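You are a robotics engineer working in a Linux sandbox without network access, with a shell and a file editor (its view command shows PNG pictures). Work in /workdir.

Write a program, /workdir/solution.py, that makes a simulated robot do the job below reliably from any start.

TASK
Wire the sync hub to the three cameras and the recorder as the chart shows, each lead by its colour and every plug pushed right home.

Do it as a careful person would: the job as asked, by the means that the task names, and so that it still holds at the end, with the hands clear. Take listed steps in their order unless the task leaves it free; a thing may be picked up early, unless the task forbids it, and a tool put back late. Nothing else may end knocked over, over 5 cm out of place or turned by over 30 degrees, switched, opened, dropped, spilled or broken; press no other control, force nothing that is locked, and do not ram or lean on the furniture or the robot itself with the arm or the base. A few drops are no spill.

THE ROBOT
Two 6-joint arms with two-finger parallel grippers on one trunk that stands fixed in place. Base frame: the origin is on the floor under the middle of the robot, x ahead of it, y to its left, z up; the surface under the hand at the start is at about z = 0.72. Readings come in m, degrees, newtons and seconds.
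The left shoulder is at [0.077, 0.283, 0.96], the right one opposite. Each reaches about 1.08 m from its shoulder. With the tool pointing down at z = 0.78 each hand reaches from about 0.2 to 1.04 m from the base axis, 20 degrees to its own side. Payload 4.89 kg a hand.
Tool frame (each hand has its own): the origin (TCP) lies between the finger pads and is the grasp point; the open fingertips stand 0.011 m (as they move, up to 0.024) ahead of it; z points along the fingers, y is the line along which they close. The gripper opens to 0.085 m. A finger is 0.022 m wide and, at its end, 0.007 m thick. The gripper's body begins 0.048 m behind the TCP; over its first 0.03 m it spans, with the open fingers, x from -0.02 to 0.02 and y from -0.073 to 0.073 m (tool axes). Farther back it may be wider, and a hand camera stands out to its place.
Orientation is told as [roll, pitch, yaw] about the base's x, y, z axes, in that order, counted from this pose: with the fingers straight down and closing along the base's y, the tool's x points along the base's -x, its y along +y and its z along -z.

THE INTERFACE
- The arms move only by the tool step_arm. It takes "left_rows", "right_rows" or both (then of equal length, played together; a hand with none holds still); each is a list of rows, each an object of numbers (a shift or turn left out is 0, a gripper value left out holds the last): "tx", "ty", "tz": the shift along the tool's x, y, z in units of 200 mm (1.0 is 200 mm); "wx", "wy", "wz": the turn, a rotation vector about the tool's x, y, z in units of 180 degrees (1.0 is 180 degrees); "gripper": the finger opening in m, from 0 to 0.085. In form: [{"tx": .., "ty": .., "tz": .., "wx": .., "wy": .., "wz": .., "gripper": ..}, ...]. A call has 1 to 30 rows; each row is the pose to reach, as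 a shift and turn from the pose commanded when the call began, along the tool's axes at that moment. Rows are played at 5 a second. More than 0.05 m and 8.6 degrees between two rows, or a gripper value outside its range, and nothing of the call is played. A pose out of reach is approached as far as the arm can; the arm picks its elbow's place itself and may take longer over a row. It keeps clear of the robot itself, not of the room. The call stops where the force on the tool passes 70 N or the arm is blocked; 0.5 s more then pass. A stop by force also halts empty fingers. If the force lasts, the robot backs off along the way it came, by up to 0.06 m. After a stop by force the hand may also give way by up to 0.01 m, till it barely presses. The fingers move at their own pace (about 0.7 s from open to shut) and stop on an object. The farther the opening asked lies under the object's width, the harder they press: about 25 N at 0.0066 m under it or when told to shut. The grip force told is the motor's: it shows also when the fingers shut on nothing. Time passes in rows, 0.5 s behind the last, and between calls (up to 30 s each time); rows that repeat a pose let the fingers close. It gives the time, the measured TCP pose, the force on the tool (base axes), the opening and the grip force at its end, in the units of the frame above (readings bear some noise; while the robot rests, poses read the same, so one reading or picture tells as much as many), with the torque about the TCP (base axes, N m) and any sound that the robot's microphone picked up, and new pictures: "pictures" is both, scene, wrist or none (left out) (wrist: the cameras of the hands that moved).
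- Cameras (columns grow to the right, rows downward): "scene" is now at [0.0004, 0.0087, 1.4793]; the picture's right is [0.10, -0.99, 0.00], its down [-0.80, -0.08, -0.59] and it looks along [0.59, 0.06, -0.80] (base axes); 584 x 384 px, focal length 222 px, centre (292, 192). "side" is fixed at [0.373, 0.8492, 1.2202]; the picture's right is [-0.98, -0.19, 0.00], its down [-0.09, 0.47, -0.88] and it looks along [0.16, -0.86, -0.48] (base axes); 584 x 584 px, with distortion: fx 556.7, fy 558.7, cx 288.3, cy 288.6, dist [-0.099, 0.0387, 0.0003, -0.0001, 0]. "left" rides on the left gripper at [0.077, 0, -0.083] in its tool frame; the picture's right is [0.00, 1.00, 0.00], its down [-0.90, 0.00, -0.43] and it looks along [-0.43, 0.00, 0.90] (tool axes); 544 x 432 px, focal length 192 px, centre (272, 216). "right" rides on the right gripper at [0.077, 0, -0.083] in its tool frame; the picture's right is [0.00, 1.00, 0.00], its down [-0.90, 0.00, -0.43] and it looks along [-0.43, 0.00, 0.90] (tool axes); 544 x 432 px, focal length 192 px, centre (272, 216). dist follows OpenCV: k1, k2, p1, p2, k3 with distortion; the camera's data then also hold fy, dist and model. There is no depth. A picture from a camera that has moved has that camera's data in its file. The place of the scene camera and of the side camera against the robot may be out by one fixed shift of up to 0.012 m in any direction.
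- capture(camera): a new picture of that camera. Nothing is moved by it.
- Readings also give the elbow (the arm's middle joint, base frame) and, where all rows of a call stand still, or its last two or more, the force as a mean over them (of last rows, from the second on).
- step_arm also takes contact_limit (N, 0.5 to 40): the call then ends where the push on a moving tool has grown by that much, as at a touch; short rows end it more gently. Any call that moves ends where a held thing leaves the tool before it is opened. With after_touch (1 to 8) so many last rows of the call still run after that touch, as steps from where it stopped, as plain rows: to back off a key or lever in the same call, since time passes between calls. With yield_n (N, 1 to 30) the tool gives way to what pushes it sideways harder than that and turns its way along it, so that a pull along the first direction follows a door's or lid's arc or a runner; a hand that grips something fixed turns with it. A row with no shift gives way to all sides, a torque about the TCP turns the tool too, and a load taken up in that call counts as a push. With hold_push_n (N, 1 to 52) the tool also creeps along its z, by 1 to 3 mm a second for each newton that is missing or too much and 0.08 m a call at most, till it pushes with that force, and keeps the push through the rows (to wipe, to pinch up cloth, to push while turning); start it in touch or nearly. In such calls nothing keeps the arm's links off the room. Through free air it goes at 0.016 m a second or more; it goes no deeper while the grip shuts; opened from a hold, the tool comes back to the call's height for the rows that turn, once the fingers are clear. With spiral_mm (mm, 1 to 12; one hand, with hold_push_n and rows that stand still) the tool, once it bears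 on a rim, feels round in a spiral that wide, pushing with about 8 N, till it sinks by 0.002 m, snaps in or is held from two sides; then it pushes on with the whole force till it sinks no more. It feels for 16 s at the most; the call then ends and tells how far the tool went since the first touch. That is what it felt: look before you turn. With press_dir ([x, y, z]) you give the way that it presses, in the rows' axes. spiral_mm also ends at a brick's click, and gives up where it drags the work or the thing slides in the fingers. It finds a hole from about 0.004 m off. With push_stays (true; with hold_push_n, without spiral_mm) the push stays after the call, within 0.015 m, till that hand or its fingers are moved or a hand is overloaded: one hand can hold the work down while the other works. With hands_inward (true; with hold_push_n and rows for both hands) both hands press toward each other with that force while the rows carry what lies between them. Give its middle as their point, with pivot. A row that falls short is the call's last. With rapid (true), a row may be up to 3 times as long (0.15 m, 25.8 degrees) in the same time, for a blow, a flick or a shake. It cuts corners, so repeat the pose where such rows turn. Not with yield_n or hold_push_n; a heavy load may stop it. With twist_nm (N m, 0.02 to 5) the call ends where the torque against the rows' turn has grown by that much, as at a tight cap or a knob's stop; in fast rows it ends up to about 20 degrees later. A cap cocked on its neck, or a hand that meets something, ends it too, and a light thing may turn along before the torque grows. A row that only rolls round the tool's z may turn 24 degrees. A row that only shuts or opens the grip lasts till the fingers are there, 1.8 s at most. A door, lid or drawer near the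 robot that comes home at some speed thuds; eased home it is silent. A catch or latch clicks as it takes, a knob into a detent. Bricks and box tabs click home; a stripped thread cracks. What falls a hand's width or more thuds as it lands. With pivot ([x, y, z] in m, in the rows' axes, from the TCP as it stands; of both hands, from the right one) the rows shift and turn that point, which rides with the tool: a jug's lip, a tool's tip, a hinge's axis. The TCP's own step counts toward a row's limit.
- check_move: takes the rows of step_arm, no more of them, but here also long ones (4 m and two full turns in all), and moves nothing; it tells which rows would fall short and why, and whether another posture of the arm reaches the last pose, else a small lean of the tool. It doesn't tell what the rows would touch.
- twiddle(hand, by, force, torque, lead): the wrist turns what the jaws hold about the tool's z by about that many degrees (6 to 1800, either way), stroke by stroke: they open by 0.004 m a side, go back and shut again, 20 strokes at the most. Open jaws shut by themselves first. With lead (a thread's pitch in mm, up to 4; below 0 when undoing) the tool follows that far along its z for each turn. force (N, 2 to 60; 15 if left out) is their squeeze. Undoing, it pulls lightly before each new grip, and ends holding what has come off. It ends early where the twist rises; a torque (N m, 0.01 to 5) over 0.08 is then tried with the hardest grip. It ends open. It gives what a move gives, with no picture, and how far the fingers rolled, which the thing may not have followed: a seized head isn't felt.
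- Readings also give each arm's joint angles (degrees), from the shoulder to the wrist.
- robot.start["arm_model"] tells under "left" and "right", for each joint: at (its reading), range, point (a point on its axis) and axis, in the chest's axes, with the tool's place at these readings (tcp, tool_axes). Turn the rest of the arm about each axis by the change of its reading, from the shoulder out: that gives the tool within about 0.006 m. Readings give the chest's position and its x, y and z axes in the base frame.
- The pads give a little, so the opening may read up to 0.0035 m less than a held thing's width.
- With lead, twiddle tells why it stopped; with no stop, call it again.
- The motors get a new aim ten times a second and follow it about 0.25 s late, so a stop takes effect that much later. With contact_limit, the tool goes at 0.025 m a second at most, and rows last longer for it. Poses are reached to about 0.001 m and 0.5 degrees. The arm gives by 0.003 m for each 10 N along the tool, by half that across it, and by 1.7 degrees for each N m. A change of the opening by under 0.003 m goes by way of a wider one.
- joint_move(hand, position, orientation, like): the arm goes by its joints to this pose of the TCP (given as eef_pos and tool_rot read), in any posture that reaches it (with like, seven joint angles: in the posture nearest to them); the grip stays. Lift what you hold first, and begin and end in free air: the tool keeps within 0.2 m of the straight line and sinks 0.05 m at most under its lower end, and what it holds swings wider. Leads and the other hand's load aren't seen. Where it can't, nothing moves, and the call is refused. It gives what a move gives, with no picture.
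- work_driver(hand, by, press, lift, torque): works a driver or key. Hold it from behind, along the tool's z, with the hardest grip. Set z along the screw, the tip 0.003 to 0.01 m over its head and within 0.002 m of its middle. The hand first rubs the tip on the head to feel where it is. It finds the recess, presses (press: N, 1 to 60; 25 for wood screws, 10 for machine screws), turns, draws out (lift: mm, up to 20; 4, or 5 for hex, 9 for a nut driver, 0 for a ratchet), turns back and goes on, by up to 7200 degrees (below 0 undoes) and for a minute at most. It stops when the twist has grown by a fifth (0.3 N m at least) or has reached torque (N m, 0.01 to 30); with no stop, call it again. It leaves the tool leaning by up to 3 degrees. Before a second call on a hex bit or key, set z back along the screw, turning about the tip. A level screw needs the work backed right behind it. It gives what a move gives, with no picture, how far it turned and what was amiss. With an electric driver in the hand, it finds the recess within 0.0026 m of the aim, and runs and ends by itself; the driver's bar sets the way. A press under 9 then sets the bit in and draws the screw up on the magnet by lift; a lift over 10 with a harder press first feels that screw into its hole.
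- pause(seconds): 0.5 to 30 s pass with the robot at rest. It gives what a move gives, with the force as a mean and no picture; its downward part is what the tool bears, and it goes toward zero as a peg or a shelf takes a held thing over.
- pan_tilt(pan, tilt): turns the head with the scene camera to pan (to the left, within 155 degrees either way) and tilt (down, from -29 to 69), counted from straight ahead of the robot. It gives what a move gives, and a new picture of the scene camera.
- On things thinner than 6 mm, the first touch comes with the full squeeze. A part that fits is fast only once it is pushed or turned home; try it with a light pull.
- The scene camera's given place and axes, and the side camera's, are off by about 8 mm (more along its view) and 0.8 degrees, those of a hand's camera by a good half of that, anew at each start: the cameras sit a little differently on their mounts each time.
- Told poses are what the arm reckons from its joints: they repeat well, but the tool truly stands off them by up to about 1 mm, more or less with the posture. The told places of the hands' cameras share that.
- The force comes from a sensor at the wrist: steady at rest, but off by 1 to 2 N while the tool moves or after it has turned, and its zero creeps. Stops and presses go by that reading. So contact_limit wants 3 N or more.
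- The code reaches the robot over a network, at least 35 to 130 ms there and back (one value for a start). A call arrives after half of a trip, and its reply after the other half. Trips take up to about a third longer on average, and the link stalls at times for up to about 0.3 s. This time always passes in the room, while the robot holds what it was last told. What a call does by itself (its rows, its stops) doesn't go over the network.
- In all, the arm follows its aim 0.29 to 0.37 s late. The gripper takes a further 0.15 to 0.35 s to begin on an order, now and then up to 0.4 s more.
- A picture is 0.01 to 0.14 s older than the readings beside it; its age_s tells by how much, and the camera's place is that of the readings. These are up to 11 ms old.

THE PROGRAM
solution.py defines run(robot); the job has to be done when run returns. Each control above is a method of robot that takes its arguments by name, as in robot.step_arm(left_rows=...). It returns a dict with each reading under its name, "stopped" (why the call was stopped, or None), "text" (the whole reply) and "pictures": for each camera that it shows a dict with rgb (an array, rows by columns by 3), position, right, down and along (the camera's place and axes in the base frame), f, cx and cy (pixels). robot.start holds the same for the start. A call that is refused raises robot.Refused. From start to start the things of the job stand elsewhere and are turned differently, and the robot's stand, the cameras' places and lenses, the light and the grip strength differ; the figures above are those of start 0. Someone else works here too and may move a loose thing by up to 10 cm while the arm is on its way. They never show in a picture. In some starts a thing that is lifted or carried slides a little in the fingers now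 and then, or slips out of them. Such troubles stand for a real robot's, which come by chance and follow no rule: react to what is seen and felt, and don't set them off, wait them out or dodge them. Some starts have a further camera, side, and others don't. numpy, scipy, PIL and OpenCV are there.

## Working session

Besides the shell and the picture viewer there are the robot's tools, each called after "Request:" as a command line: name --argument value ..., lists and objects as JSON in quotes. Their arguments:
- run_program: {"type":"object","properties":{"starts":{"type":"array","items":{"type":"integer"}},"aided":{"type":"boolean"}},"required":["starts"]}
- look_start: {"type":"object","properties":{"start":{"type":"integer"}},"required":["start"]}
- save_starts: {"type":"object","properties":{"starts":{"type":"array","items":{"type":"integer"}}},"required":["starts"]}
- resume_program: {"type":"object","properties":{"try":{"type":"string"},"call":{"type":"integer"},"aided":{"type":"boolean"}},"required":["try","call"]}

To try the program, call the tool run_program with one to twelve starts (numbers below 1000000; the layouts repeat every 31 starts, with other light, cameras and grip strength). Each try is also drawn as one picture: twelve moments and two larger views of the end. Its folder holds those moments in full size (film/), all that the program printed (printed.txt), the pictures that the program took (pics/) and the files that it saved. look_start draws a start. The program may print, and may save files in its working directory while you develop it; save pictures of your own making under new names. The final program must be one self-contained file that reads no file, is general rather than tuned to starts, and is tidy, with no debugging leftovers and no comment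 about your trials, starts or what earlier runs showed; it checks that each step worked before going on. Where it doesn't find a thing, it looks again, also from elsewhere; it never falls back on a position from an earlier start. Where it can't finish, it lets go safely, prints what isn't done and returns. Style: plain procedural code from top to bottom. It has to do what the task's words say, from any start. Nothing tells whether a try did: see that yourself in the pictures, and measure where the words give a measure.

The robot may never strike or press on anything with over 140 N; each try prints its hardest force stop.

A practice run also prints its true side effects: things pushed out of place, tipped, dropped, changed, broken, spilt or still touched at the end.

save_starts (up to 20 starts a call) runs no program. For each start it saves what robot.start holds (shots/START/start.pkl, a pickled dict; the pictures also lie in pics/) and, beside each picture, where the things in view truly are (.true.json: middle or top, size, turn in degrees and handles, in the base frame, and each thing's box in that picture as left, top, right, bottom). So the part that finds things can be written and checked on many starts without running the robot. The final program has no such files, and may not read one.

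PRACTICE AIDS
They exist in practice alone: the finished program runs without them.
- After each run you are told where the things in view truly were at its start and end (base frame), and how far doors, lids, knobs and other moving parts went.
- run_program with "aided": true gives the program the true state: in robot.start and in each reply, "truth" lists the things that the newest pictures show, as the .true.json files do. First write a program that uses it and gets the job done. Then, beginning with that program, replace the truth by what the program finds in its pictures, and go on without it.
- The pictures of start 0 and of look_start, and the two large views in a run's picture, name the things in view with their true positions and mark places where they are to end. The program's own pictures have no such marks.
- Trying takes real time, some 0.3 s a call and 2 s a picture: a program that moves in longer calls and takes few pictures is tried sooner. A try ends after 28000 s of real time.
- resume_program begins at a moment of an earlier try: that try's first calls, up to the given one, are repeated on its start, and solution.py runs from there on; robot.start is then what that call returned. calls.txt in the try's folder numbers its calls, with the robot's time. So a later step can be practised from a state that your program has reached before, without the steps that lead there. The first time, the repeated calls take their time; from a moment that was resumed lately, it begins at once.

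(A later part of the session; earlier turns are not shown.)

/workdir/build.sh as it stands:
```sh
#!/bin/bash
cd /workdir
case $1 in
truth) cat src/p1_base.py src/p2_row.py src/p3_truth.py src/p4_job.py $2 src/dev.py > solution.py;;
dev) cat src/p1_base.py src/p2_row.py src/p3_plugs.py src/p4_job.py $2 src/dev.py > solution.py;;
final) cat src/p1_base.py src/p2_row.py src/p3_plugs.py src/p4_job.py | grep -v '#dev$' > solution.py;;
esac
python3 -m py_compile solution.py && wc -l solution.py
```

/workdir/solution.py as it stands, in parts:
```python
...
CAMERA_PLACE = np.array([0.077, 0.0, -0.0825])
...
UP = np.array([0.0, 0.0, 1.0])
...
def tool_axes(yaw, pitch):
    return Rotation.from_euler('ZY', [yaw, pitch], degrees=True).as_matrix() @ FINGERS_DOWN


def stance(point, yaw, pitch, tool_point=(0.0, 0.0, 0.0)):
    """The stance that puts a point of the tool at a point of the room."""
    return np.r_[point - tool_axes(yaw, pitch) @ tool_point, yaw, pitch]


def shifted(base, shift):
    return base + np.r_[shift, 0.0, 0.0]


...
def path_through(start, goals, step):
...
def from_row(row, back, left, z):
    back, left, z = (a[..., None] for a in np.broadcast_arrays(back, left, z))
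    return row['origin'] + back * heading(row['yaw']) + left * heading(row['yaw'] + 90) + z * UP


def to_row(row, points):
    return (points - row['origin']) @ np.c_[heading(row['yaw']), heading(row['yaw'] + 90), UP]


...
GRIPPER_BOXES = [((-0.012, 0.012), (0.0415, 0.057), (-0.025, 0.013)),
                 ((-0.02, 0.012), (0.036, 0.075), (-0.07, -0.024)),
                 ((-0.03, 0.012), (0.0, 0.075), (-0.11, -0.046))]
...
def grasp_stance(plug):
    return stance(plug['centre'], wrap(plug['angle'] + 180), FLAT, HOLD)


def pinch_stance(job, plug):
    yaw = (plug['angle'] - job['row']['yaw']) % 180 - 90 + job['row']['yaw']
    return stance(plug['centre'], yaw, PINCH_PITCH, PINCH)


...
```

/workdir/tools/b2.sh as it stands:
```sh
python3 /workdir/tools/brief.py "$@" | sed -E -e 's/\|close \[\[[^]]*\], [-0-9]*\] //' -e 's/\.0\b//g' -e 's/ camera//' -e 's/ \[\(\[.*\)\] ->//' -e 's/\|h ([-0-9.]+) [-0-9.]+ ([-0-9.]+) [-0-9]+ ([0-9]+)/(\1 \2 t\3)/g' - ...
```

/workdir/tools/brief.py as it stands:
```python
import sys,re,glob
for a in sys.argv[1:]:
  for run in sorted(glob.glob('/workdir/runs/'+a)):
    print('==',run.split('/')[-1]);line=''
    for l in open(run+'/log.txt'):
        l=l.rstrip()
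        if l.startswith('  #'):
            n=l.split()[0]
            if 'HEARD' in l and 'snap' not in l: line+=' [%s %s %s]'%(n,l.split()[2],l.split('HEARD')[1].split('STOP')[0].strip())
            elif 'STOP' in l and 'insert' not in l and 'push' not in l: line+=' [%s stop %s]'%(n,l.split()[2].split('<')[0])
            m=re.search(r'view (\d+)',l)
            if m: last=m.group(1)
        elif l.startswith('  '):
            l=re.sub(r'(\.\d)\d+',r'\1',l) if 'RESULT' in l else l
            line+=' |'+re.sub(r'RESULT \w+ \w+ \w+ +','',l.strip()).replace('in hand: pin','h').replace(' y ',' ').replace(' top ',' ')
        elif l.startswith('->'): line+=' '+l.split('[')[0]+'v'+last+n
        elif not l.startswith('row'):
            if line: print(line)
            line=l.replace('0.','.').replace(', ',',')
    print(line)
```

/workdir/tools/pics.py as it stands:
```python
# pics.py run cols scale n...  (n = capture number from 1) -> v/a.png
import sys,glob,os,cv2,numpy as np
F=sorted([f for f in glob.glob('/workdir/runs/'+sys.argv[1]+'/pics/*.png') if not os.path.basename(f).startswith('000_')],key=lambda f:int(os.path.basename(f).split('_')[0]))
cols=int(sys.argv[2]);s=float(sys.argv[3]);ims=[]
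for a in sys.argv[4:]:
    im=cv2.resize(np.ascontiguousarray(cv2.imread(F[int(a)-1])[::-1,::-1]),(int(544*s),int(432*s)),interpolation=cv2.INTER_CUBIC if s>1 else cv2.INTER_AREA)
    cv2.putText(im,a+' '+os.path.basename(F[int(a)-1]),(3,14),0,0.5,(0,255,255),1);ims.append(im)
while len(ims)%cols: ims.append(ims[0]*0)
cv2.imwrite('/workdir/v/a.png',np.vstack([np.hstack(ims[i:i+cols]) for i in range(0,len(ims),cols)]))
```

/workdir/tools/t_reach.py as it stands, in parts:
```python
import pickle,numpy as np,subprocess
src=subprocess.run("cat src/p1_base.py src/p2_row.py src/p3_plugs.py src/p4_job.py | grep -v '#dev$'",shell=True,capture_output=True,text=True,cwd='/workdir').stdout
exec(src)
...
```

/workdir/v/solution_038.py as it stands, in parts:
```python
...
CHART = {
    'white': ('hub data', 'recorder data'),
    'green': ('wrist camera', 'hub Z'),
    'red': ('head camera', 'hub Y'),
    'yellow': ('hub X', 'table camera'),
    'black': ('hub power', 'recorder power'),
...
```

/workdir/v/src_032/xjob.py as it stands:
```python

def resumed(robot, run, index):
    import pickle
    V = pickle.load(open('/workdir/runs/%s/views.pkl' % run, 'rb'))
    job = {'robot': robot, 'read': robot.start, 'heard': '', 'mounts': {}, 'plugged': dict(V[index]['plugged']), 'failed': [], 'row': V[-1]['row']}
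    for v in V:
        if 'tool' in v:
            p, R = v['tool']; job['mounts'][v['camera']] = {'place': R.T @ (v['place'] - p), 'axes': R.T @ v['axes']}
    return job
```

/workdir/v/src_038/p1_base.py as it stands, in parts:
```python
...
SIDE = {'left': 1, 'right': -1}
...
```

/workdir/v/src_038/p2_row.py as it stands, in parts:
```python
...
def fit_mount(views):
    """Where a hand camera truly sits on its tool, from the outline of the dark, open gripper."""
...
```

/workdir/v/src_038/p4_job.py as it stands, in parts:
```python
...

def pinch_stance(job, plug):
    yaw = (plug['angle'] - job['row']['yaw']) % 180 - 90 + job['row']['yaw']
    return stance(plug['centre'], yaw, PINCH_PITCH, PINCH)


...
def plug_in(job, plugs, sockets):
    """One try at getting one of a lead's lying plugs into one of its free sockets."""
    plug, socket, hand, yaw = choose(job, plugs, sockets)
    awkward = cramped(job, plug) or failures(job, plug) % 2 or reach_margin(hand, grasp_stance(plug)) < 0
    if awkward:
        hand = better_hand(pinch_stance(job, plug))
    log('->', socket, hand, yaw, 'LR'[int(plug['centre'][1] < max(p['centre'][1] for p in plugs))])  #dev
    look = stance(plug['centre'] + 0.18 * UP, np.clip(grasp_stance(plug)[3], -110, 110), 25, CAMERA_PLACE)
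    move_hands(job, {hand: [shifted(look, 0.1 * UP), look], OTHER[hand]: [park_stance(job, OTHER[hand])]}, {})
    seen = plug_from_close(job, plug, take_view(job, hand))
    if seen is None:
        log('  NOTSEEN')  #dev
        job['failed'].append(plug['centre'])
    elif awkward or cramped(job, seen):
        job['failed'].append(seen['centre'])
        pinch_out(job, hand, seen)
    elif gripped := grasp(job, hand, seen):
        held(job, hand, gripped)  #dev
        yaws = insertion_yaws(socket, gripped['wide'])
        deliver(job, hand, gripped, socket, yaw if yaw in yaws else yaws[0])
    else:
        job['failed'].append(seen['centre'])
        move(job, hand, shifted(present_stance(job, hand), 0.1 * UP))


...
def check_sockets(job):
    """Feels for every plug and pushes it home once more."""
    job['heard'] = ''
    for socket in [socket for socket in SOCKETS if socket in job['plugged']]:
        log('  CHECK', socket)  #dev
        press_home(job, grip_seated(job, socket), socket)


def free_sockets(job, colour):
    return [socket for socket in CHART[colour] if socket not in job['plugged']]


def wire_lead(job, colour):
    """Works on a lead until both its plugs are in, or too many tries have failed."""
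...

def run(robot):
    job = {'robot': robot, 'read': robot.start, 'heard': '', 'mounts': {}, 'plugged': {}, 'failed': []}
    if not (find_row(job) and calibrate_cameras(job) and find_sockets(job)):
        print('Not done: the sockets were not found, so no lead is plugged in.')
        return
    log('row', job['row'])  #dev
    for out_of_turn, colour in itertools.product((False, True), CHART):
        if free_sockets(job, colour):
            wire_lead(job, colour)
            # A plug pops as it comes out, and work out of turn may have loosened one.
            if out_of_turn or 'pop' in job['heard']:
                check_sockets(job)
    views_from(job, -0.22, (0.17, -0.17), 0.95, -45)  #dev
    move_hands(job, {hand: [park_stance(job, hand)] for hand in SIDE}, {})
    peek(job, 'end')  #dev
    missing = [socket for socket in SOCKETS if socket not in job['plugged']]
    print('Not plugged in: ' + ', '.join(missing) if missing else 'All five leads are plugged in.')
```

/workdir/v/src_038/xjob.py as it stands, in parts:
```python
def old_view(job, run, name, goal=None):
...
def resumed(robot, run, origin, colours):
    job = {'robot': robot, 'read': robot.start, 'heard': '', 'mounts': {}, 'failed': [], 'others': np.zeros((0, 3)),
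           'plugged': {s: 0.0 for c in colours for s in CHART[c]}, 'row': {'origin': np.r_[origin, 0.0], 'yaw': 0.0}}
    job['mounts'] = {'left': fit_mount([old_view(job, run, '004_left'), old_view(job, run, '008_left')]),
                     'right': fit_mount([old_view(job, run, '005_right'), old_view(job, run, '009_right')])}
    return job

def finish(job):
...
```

View /workdir/v/a.png

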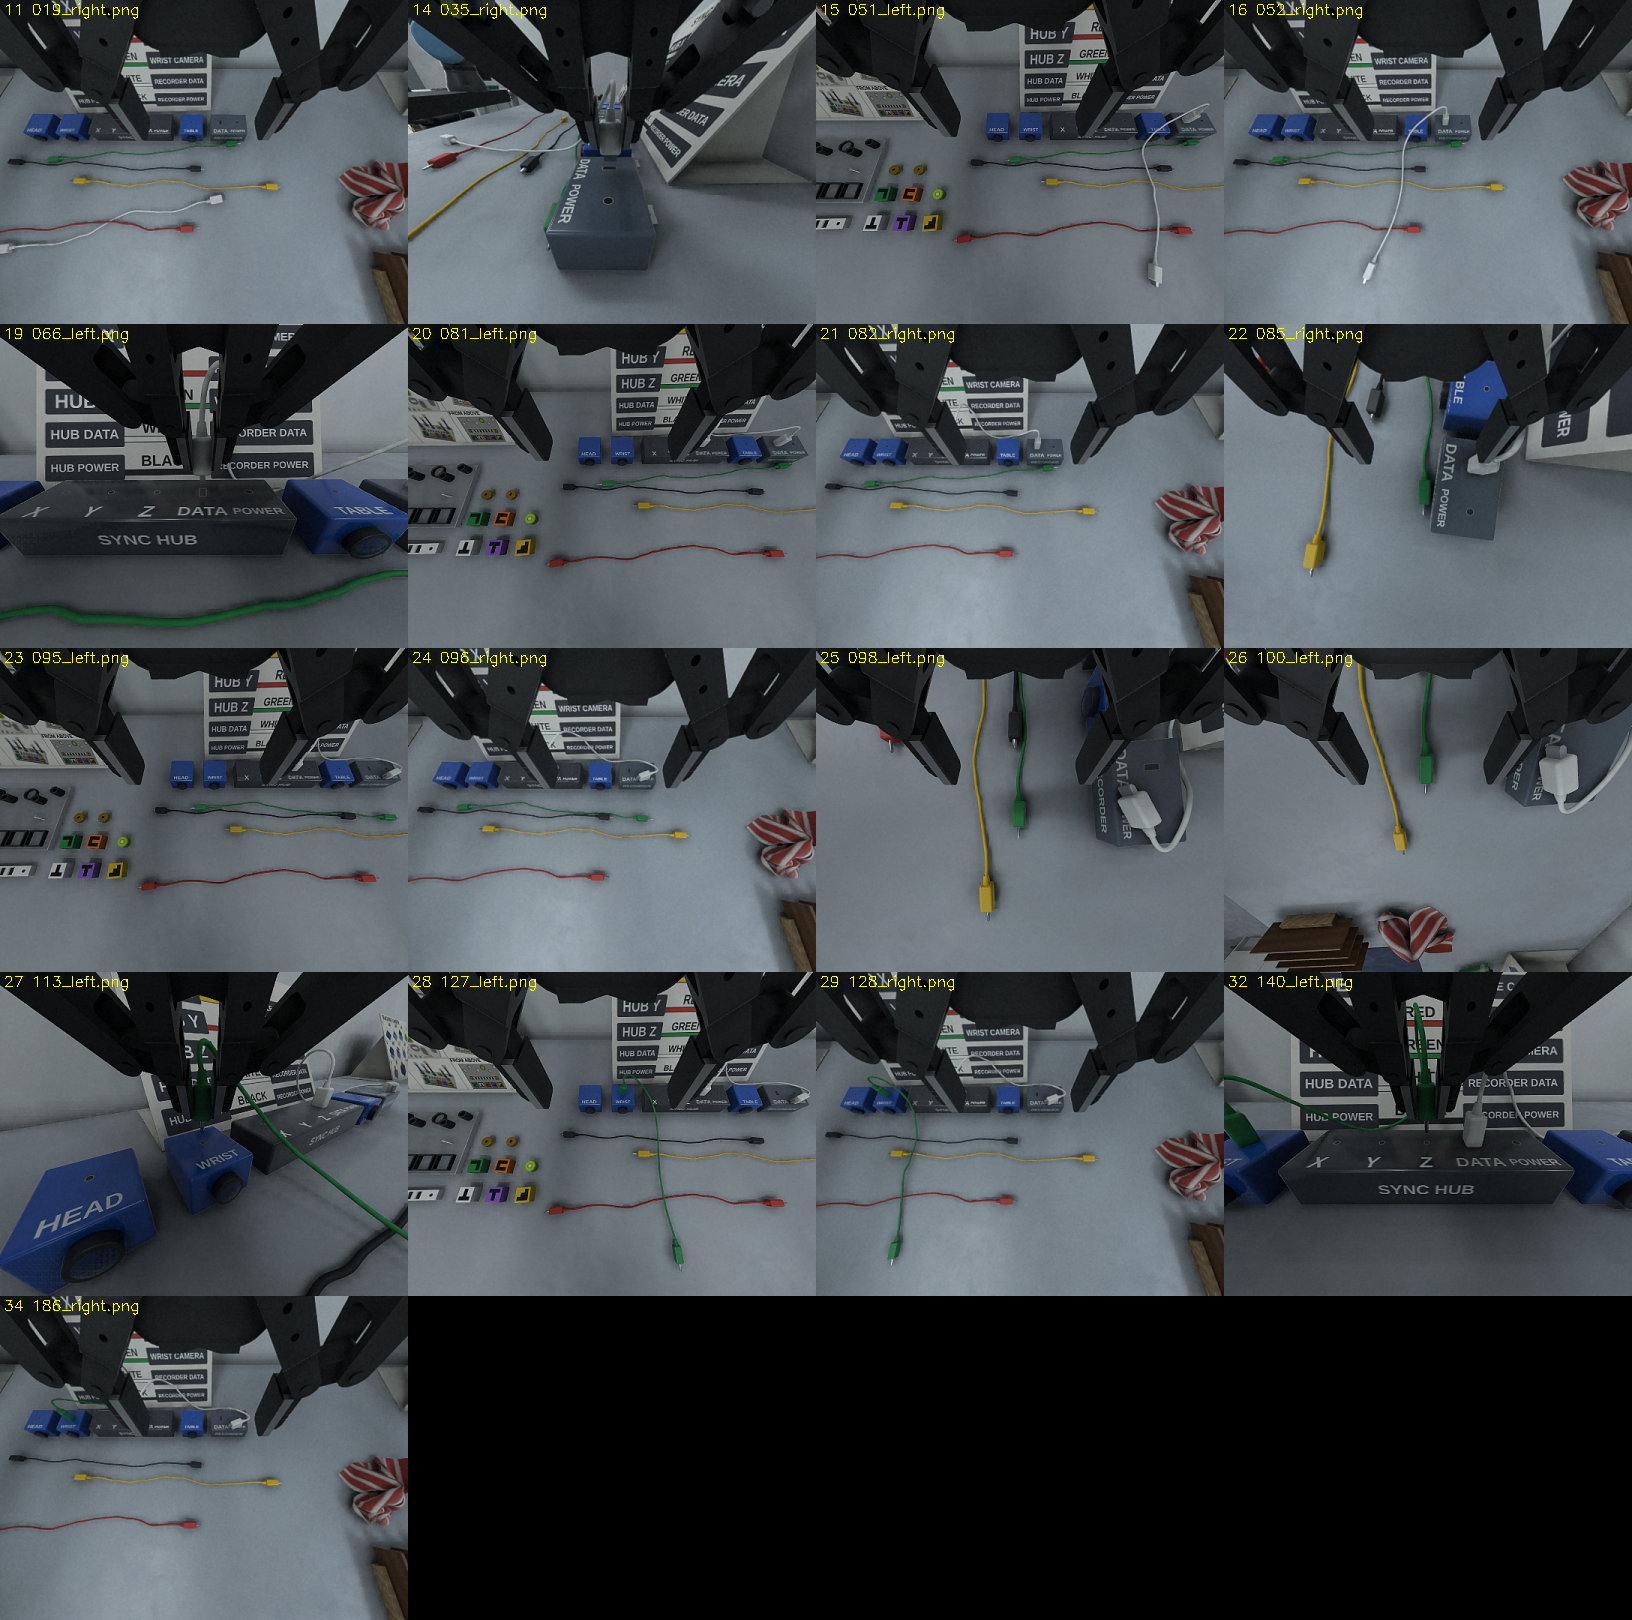

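```bash
cd /workdir && python3 - <<'E'
import numpy as np, itertools
from solution import *
job={'row':{'origin':np.array([0.767,0,0.]),'yaw':0.}}
plug={'centre':np.array([0.719,-0.281,0.7275]),'angle':-84.,'colour':'green'}
pts=np.array([[x,s*y,z] for b in GRIPPER_BOXES for s in (1,-1) for x in np.linspace(*b[0],5) for y in np.linspace(*b[1],8) for z in np.linspace(*b[2],8)])
def gap(st):
    P=st[:3]+pts@tool_axes(*st[3:]).T
    d=np.maximum(abs(P-[0.767,-0.247,0.782])-[0.0095,0.0075,0.02],0)
    return np.linalg.norm(d,axis=1).min()*1000
goal=pinch_stance(job,plug); over=shifted(goal,-0.03*tool_axes(*goal[3:])[:,2])
for lim in (0,-0.11):
    b,l,z=to_row(job['row'],plug['centre'])
    look=stance(from_row(job['row'],min(b,lim),l,z+0.18),np.clip(grasp_stance(plug)[3],-110,110),25,CAMERA_PLACE)
    print(lim,[round(gap(s)) for s in [look]+path_through(look,[shifted(over,0.03*UP),over],0.04)])
E
python3 tools/pics.py 038_start164 4 0.7 17 18 21 22; cp v/a.png v/b.png; python3 tools/pics.py 038_start170 4 0.7 17 18 21 22; cp v/a.png v/c.png;  python3 tools/pics.py 039_start180 4 0.7 12 13 16 17; python3 -c "
import cv2,numpy as np
cv2.imwrite('/workdir/v/a.png',np.vstack([cv2.imread('/workdir/v/%s.png'%k) for k in 'bca']))"; sed -n 43,57p runs/038_start164/calls.txt | tr '\n' ';'; echo; sed -n 16,30p runs/039_start180/calls.txt | tr '\n' ';'
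```

```text
0 [0, 0, 0, 0, 5, 13, 21, 28, 35, 42, 49, 56, 64, 65, 62, 58, 58]
-0.11 [38, 33, 28, 26, 26, 30, 38, 47, 54, 59, 62, 67, 71, 73, 66, 58, 58]
43 76.5 s capture;44 76.5 s capture;45 80.3 s step_arm;46 80.3 s capture;47 82.0 s step_arm;48 82.1 s capture;49 83.7 s step_arm;50 85.2 s step_arm;51 86.4 s step_arm;52 89.0 s step_arm;53 90.3 s step_arm;54 91.5 s step_arm;55 95.0 s step_arm;56 95.1 s capture;57 95.1 s capture;
16 19.5 s capture;17 19.6 s capture;18 24.3 s step_arm;19 24.4 s capture;20 25.9 s step_arm;21 26.0 s capture;22 27.7 s step_arm;23 29.2 s step_arm;24 30.7 s step_arm;25 32.9 s step_arm;26 34.2 s step_arm;27 35.5 s step_arm;28 38.9 s step_arm;29 39.0 s capture;30 39.1 s capture;
```

View /workdir/v/a.png

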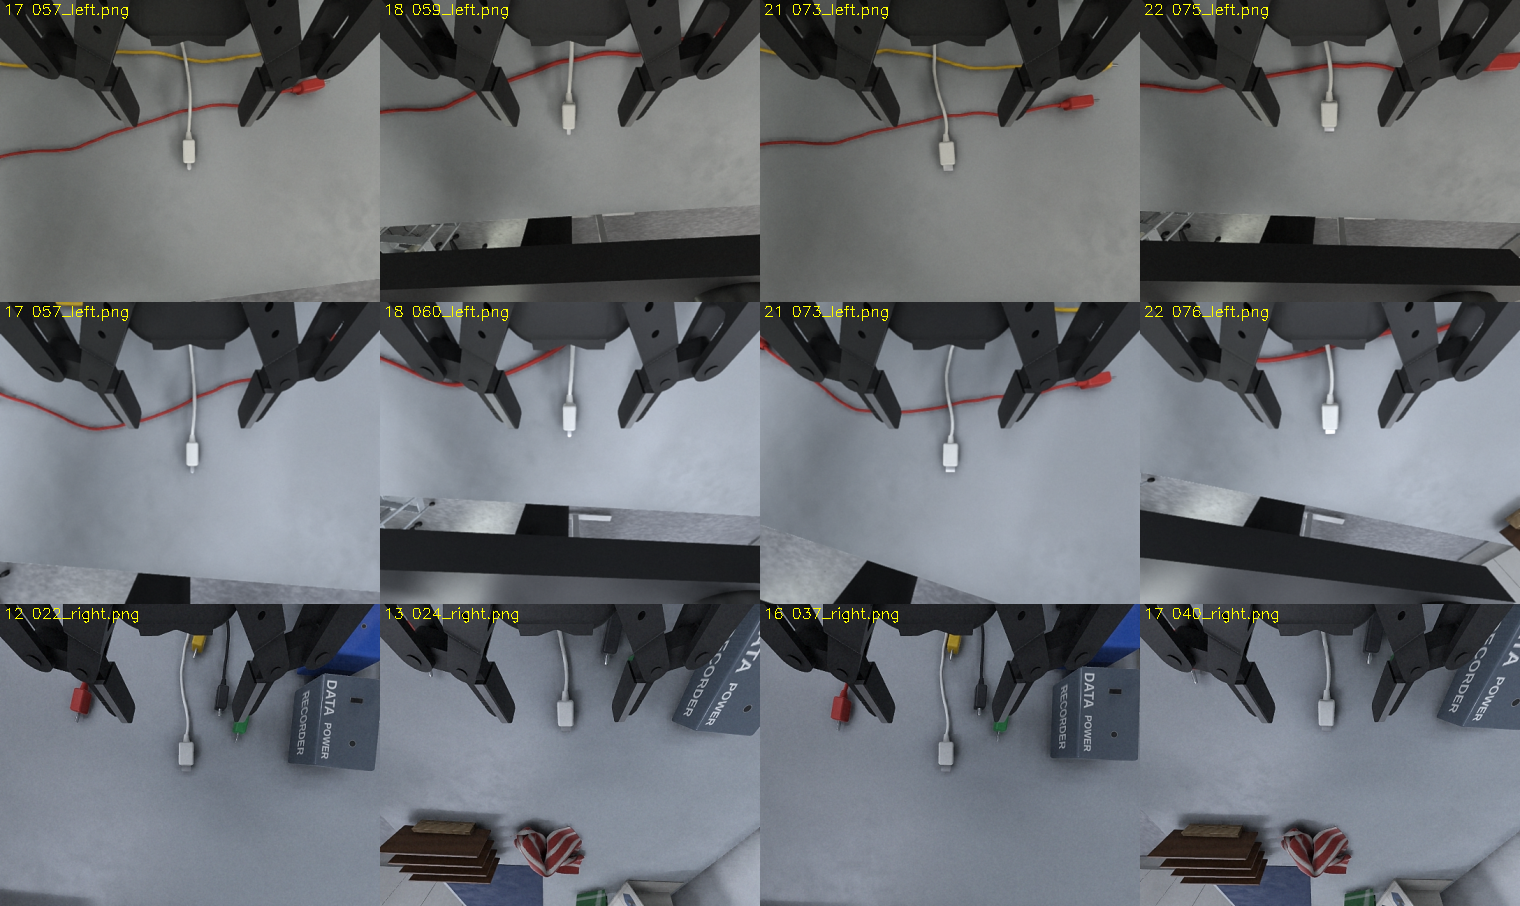

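```bash
cd /workdir && python3 - <<'E'
p='src/p4_job.py'; s=open(p).read()
def rep(a,b):
    global s
    assert s.count(a)==1,(a,s.count(a)); s=s.replace(a,b)
rep('''def pinch_stance(job, plug):''','''def look_stance(job, plug):
    """The stance for a first close view of a plug, with the open fingers well clear of the sockets."""
    back, left, z = to_row(job['row'], plug['centre'])
    eye = from_row(job['row'], min(back, -0.11), left, z + 0.18)
    return stance(eye, np.clip(grasp_stance(plug)[3], -110, 110), 25, CAMERA_PLACE)


def pinch_stance(job, plug):''')
rep("    look = stance(plug['centre'] + 0.18 * UP, np.clip(grasp_stance(plug)[3], -110, 110), 25, CAMERA_PLACE)\n","    look = look_stance(job, plug)\n")
rep('''    for out_of_turn, colour in itertools.product((False, True), CHART):
        if free_sockets(job, colour):
            wire_lead(job, colour)
            # A plug pops as it comes out, and work out of turn may have loosened one.
            if out_of_turn or 'pop' in job['heard']:
                check_sockets(job)
''','''    wire_leads(job)
''')
rep('''def run(robot):''','''def wire_leads(job):
    """Wires the leads in order. One that has come out is redone at once; one that fails is tried again last."""
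    fails, begun = dict.fromkeys(CHART, 0), set()
    for _ in range(12):
        unfinished = [colour for colour in CHART if free_sockets(job, colour) and fails[colour] < 2]
        if not unfinished:
            return
        colour = min(unfinished, key=fails.get)
        wire_lead(job, colour)
        fails[colour] += bool(free_sockets(job, colour))
        # A plug pops as it comes out, and work out of turn may have loosened one.
        if 'pop' in job['heard'] or colour in begun:
            check_sockets(job)
        begun.add(colour)


def run(robot):''')
open(p,'w').write(s)
E
cat src/xjob.py src/x.py
```

```text
def old_view(job, run, name, goal=None):
    import json
    from PIL import Image
    base = '/workdir/runs/%s/pics/%s' % (run, name)
    d = json.load(open(base + '.json'))
    view = {'camera': name[4:], 'rgb': np.asarray(Image.open(base + '.png').convert('RGB')), 'f': d['f'], 'centre': np.array([d['cx'], d['cy']]) - 0.5}
    if goal is not None:
        place, axes = goal[:3], tool_axes(*goal[3:]); mount = job['mounts'][name[4:]]
        view.update(place=place + axes @ mount['place'], axes=axes @ mount['axes'], tool=(place, axes))
    return view

def resumed(robot, run, origin, colours):
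    job = {'robot': robot, 'read': robot.start, 'heard': '', 'mounts': {}, 'failed': [], 'others': np.zeros((0, 3)),
           'plugged': {s: 0.0 for c in colours for s in CHART[c]}, 'row': {'origin': np.r_[origin, 0.0], 'yaw': 0.0}}
    job['mounts'] = {'left': fit_mount([old_view(job, run, '004_left'), old_view(job, run, '008_left')]),
                     'right': fit_mount([old_view(job, run, '005_right'), old_view(job, run, '009_right')])}
    return job

def finish(job):
    for colour in 2 * list(CHART):
        wire_lead(job, colour)
        check_sockets(job)
    views_from(job, -0.22, (0.17, -0.17), 0.95, -45)
    move_hands(job, {hand: [park_stance(job, hand)] for hand in SIDE}, {})
    peek(job, 'end')
    print([socket for socket in SOCKETS if socket not in job['plugged']])

_grasp, _gs = grasp, grasp_stance
_rng = np.random.default_rng(int(_time0 := __import__('time').time() * 1000) % 1000)
def grasp(job, hand, plug):
    global grasp_stance
    th = float(_rng.choice([8, 11, 14, 18, 24, -10]))
    log('  FORCED', th)
    grasp_stance = lambda p: stance(p['centre'], wrap(p['angle'] + 180), FLAT - th, HOLD)
    try:
        return _grasp(job, hand, plug)
    finally:
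        grasp_stance = _gs
```

```bash
cd /workdir && ls runs/039_start181/pics | grep png | head -12 | tr '\n' ' '; python3 - <<'E'
p='/workdir/src/xjob.py'; s=open(p).read()
s=s.replace('''    for colour in 2 * list(CHART):
        wire_lead(job, colour)
        check_sockets(job)
''','    wire_leads(job)\n')
s=s.replace('''    job['mounts'] = {'left': fit_mount([old_view(job, run, '004_left'), old_view(job, run, '008_left')]),
                     'right': fit_mount([old_view(job, run, '005_right'), old_view(job, run, '009_right')])}
''','''    import os
    names = [n[:-4] for n in sorted(os.listdir('/workdir/runs/%s/pics' % run)) if n.endswith('.png') and n[:3] != '000']
    job['mounts'] = {h: fit_mount([old_view(job, run, n) for n in [n for n in names if n[4:] == h][:2]]) for h in SIDE}
''')
open(p,'w').write(s)
open('/workdir/src/x.py','w').write('''
def run(robot):
    job = resumed(robot, '039_start181', [0.767, 0.0], ['white'])
    job['heard'] = 'pop'
    finish(job)
''')
E
./build.sh dev "src/xjob.py src/x.py"
```

```text
000_left.png 000_right.png 000_scene.png 000_side.png 002_scene.png 004_left.png 005_right.png 008_left.png 009_right.png 011_left.png 012_right.png 015_left.png 1071 solution.py
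```

Request:
resume_program --try "039_start181" --call 75 --aided true

```text
start 181: the program ran to its end; ended at 724 s after 334 calls; force stops 0; side effects: none; picture: runs/040_start181/film.png
truly, at the start (base frame, m): red sync lead middle [0.497, 0.083, 0.724]; red plug middle [0.48, 0.331, 0.727], turned 4.0 degrees; red plug middle [0.496, -0.166, 0.727], turned -178.0 degrees; white sync lead middle [0.507, 0.005, 0.723]; white plug middle [0.453, 0.243, 0.727], turned 7.0 degrees; white plug middle [0.562, -0.233, 0.727], turned -168.0 degrees; yellow sync lead middle [0.6, -0.128, 0.723]; yellow plug middle [0.607, 0.121, 0.727], turned -1.0 degrees; yellow plug middle [0.595, -0.377, 0.727], turned 179.0 degrees; black sync lead middle [0.651, 0.067, 0.723]; black plug middle [0.659, 0.314, 0.727], turned -2.0 degrees; black plug middle [0.643, -0.179, 0.727], turned 178.0 degrees; green sync lead middle [0.694, -0.035, 0.723]; green plug middle [0.667, 0.213, 0.727], turned 6.0 degrees; green plug middle [0.719, -0.283, 0.727], turned -174.0 degrees; round bubble level middle [0.575, 0.397, 0.729], turned 0.0 degrees
truly, at the end (base frame, m): red sync lead middle [0.826, 0.126, 0.811]; red plug middle [0.767, 0.26, 0.775], turned 59.0 degrees; red plug middle [0.767, 0.043, 0.775], turned 180.0 degrees; white sync lead middle [0.811, -0.159, 0.777]; white plug middle [0.767, -0.043, 0.777], turned 0.0 degrees; white plug middle [0.767, -0.247, 0.778], turned -180.0 degrees; yellow sync lead middle [0.835, -0.035, 0.817]; yellow plug middle [0.767, -0.167, 0.775], turned 120.0 degrees; yellow plug middle [0.767, 0.086, 0.775], turned 0.0 degrees; black sync lead middle [0.789, -0.162, 0.8]; black plug middle [0.767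, -0.086, 0.777], turned 1.0 degrees; black plug middle [0.767, -0.293, 0.777], turned 119.0 degrees; green sync lead middle [0.82, 0.058, 0.799]; green plug middle [0.767, 0.0, 0.775], turned -179.0 degrees; green plug middle [0.767, 0.17, 0.775], turned 60.0 degrees; white pattern block middle [0.511, 0.525, 0.732], turned -90.0 degrees
[]
```

```bash
cd /workdir && bash tools/b2.sh '040_*' | cut -c1-260; ./build.sh final && awk 'length>120 {print FILENAME": "FNR": "length}' solution.py; grep -nE "[^.]log\(|peek|held\(|dbg|#dev|odd'\]" solution.py; cp solution.py v/solution_041.py; rm -rf v/src_041; cp -r src v/src_041
```

```text
== 040_start181
green wrist left -30 Rv2#4 (-0.1 0.6 t90) (-0.5 0.5 t1) snap [-0.3,0.2,-15.1]
green hub Z left 0 Lv13#37 (-0.9 0.6 t90) (-0.8 -0.5 t1) snap [-1.5,-0.3,-15.6] CHECK wrist CHECK hub Z CHECK hub data CHECK recorder data [#85 stop grip_seated] NOPLUG recorder data
white [] ANEW hub data [#103 carry<lay_anew pop] (-0.8 0.2 t0) snap [-0.4,-0.1,-10.3]
white recorder data right 90 Lv34#126 (-1.9 2.4 t90) (0.3 3 t1) snap [1.9,0.2,-9.6]
red head left -30 Lv43#154 (-0.1 -0.4 t90) (-1.3 -0.5 t1) snap [-1.2,0.5,-15.6]
red hub Y left 0 Lv54#185 (-0.8 0.3 t90) (-0.8 -0.7 t1) snap [-1.6,0.2,-15.3]
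yellow table right 30 Lv63#213 (-0.9 0.9 t90) (0.7 2.1 t1) snap [0.1,0.9,-13.8]
yellow hub X right 0 Lv74#245 (-0.3 0.5 t90) (0.6 -0.1 t1) snap [-1.1,1.3,-14.4]
black recorder power right 30 Rv83#273 (0.8 0.5 t90) (2.1 1.1 t1) snap [-0.6,1.3,-10.1]
black hub power right 0 Lv94#305 (1.3 0.4 t90) (2 0.1 t1) snap [-1,-0.2,-8.9]
cpu 1.7918
960 solution.py
```

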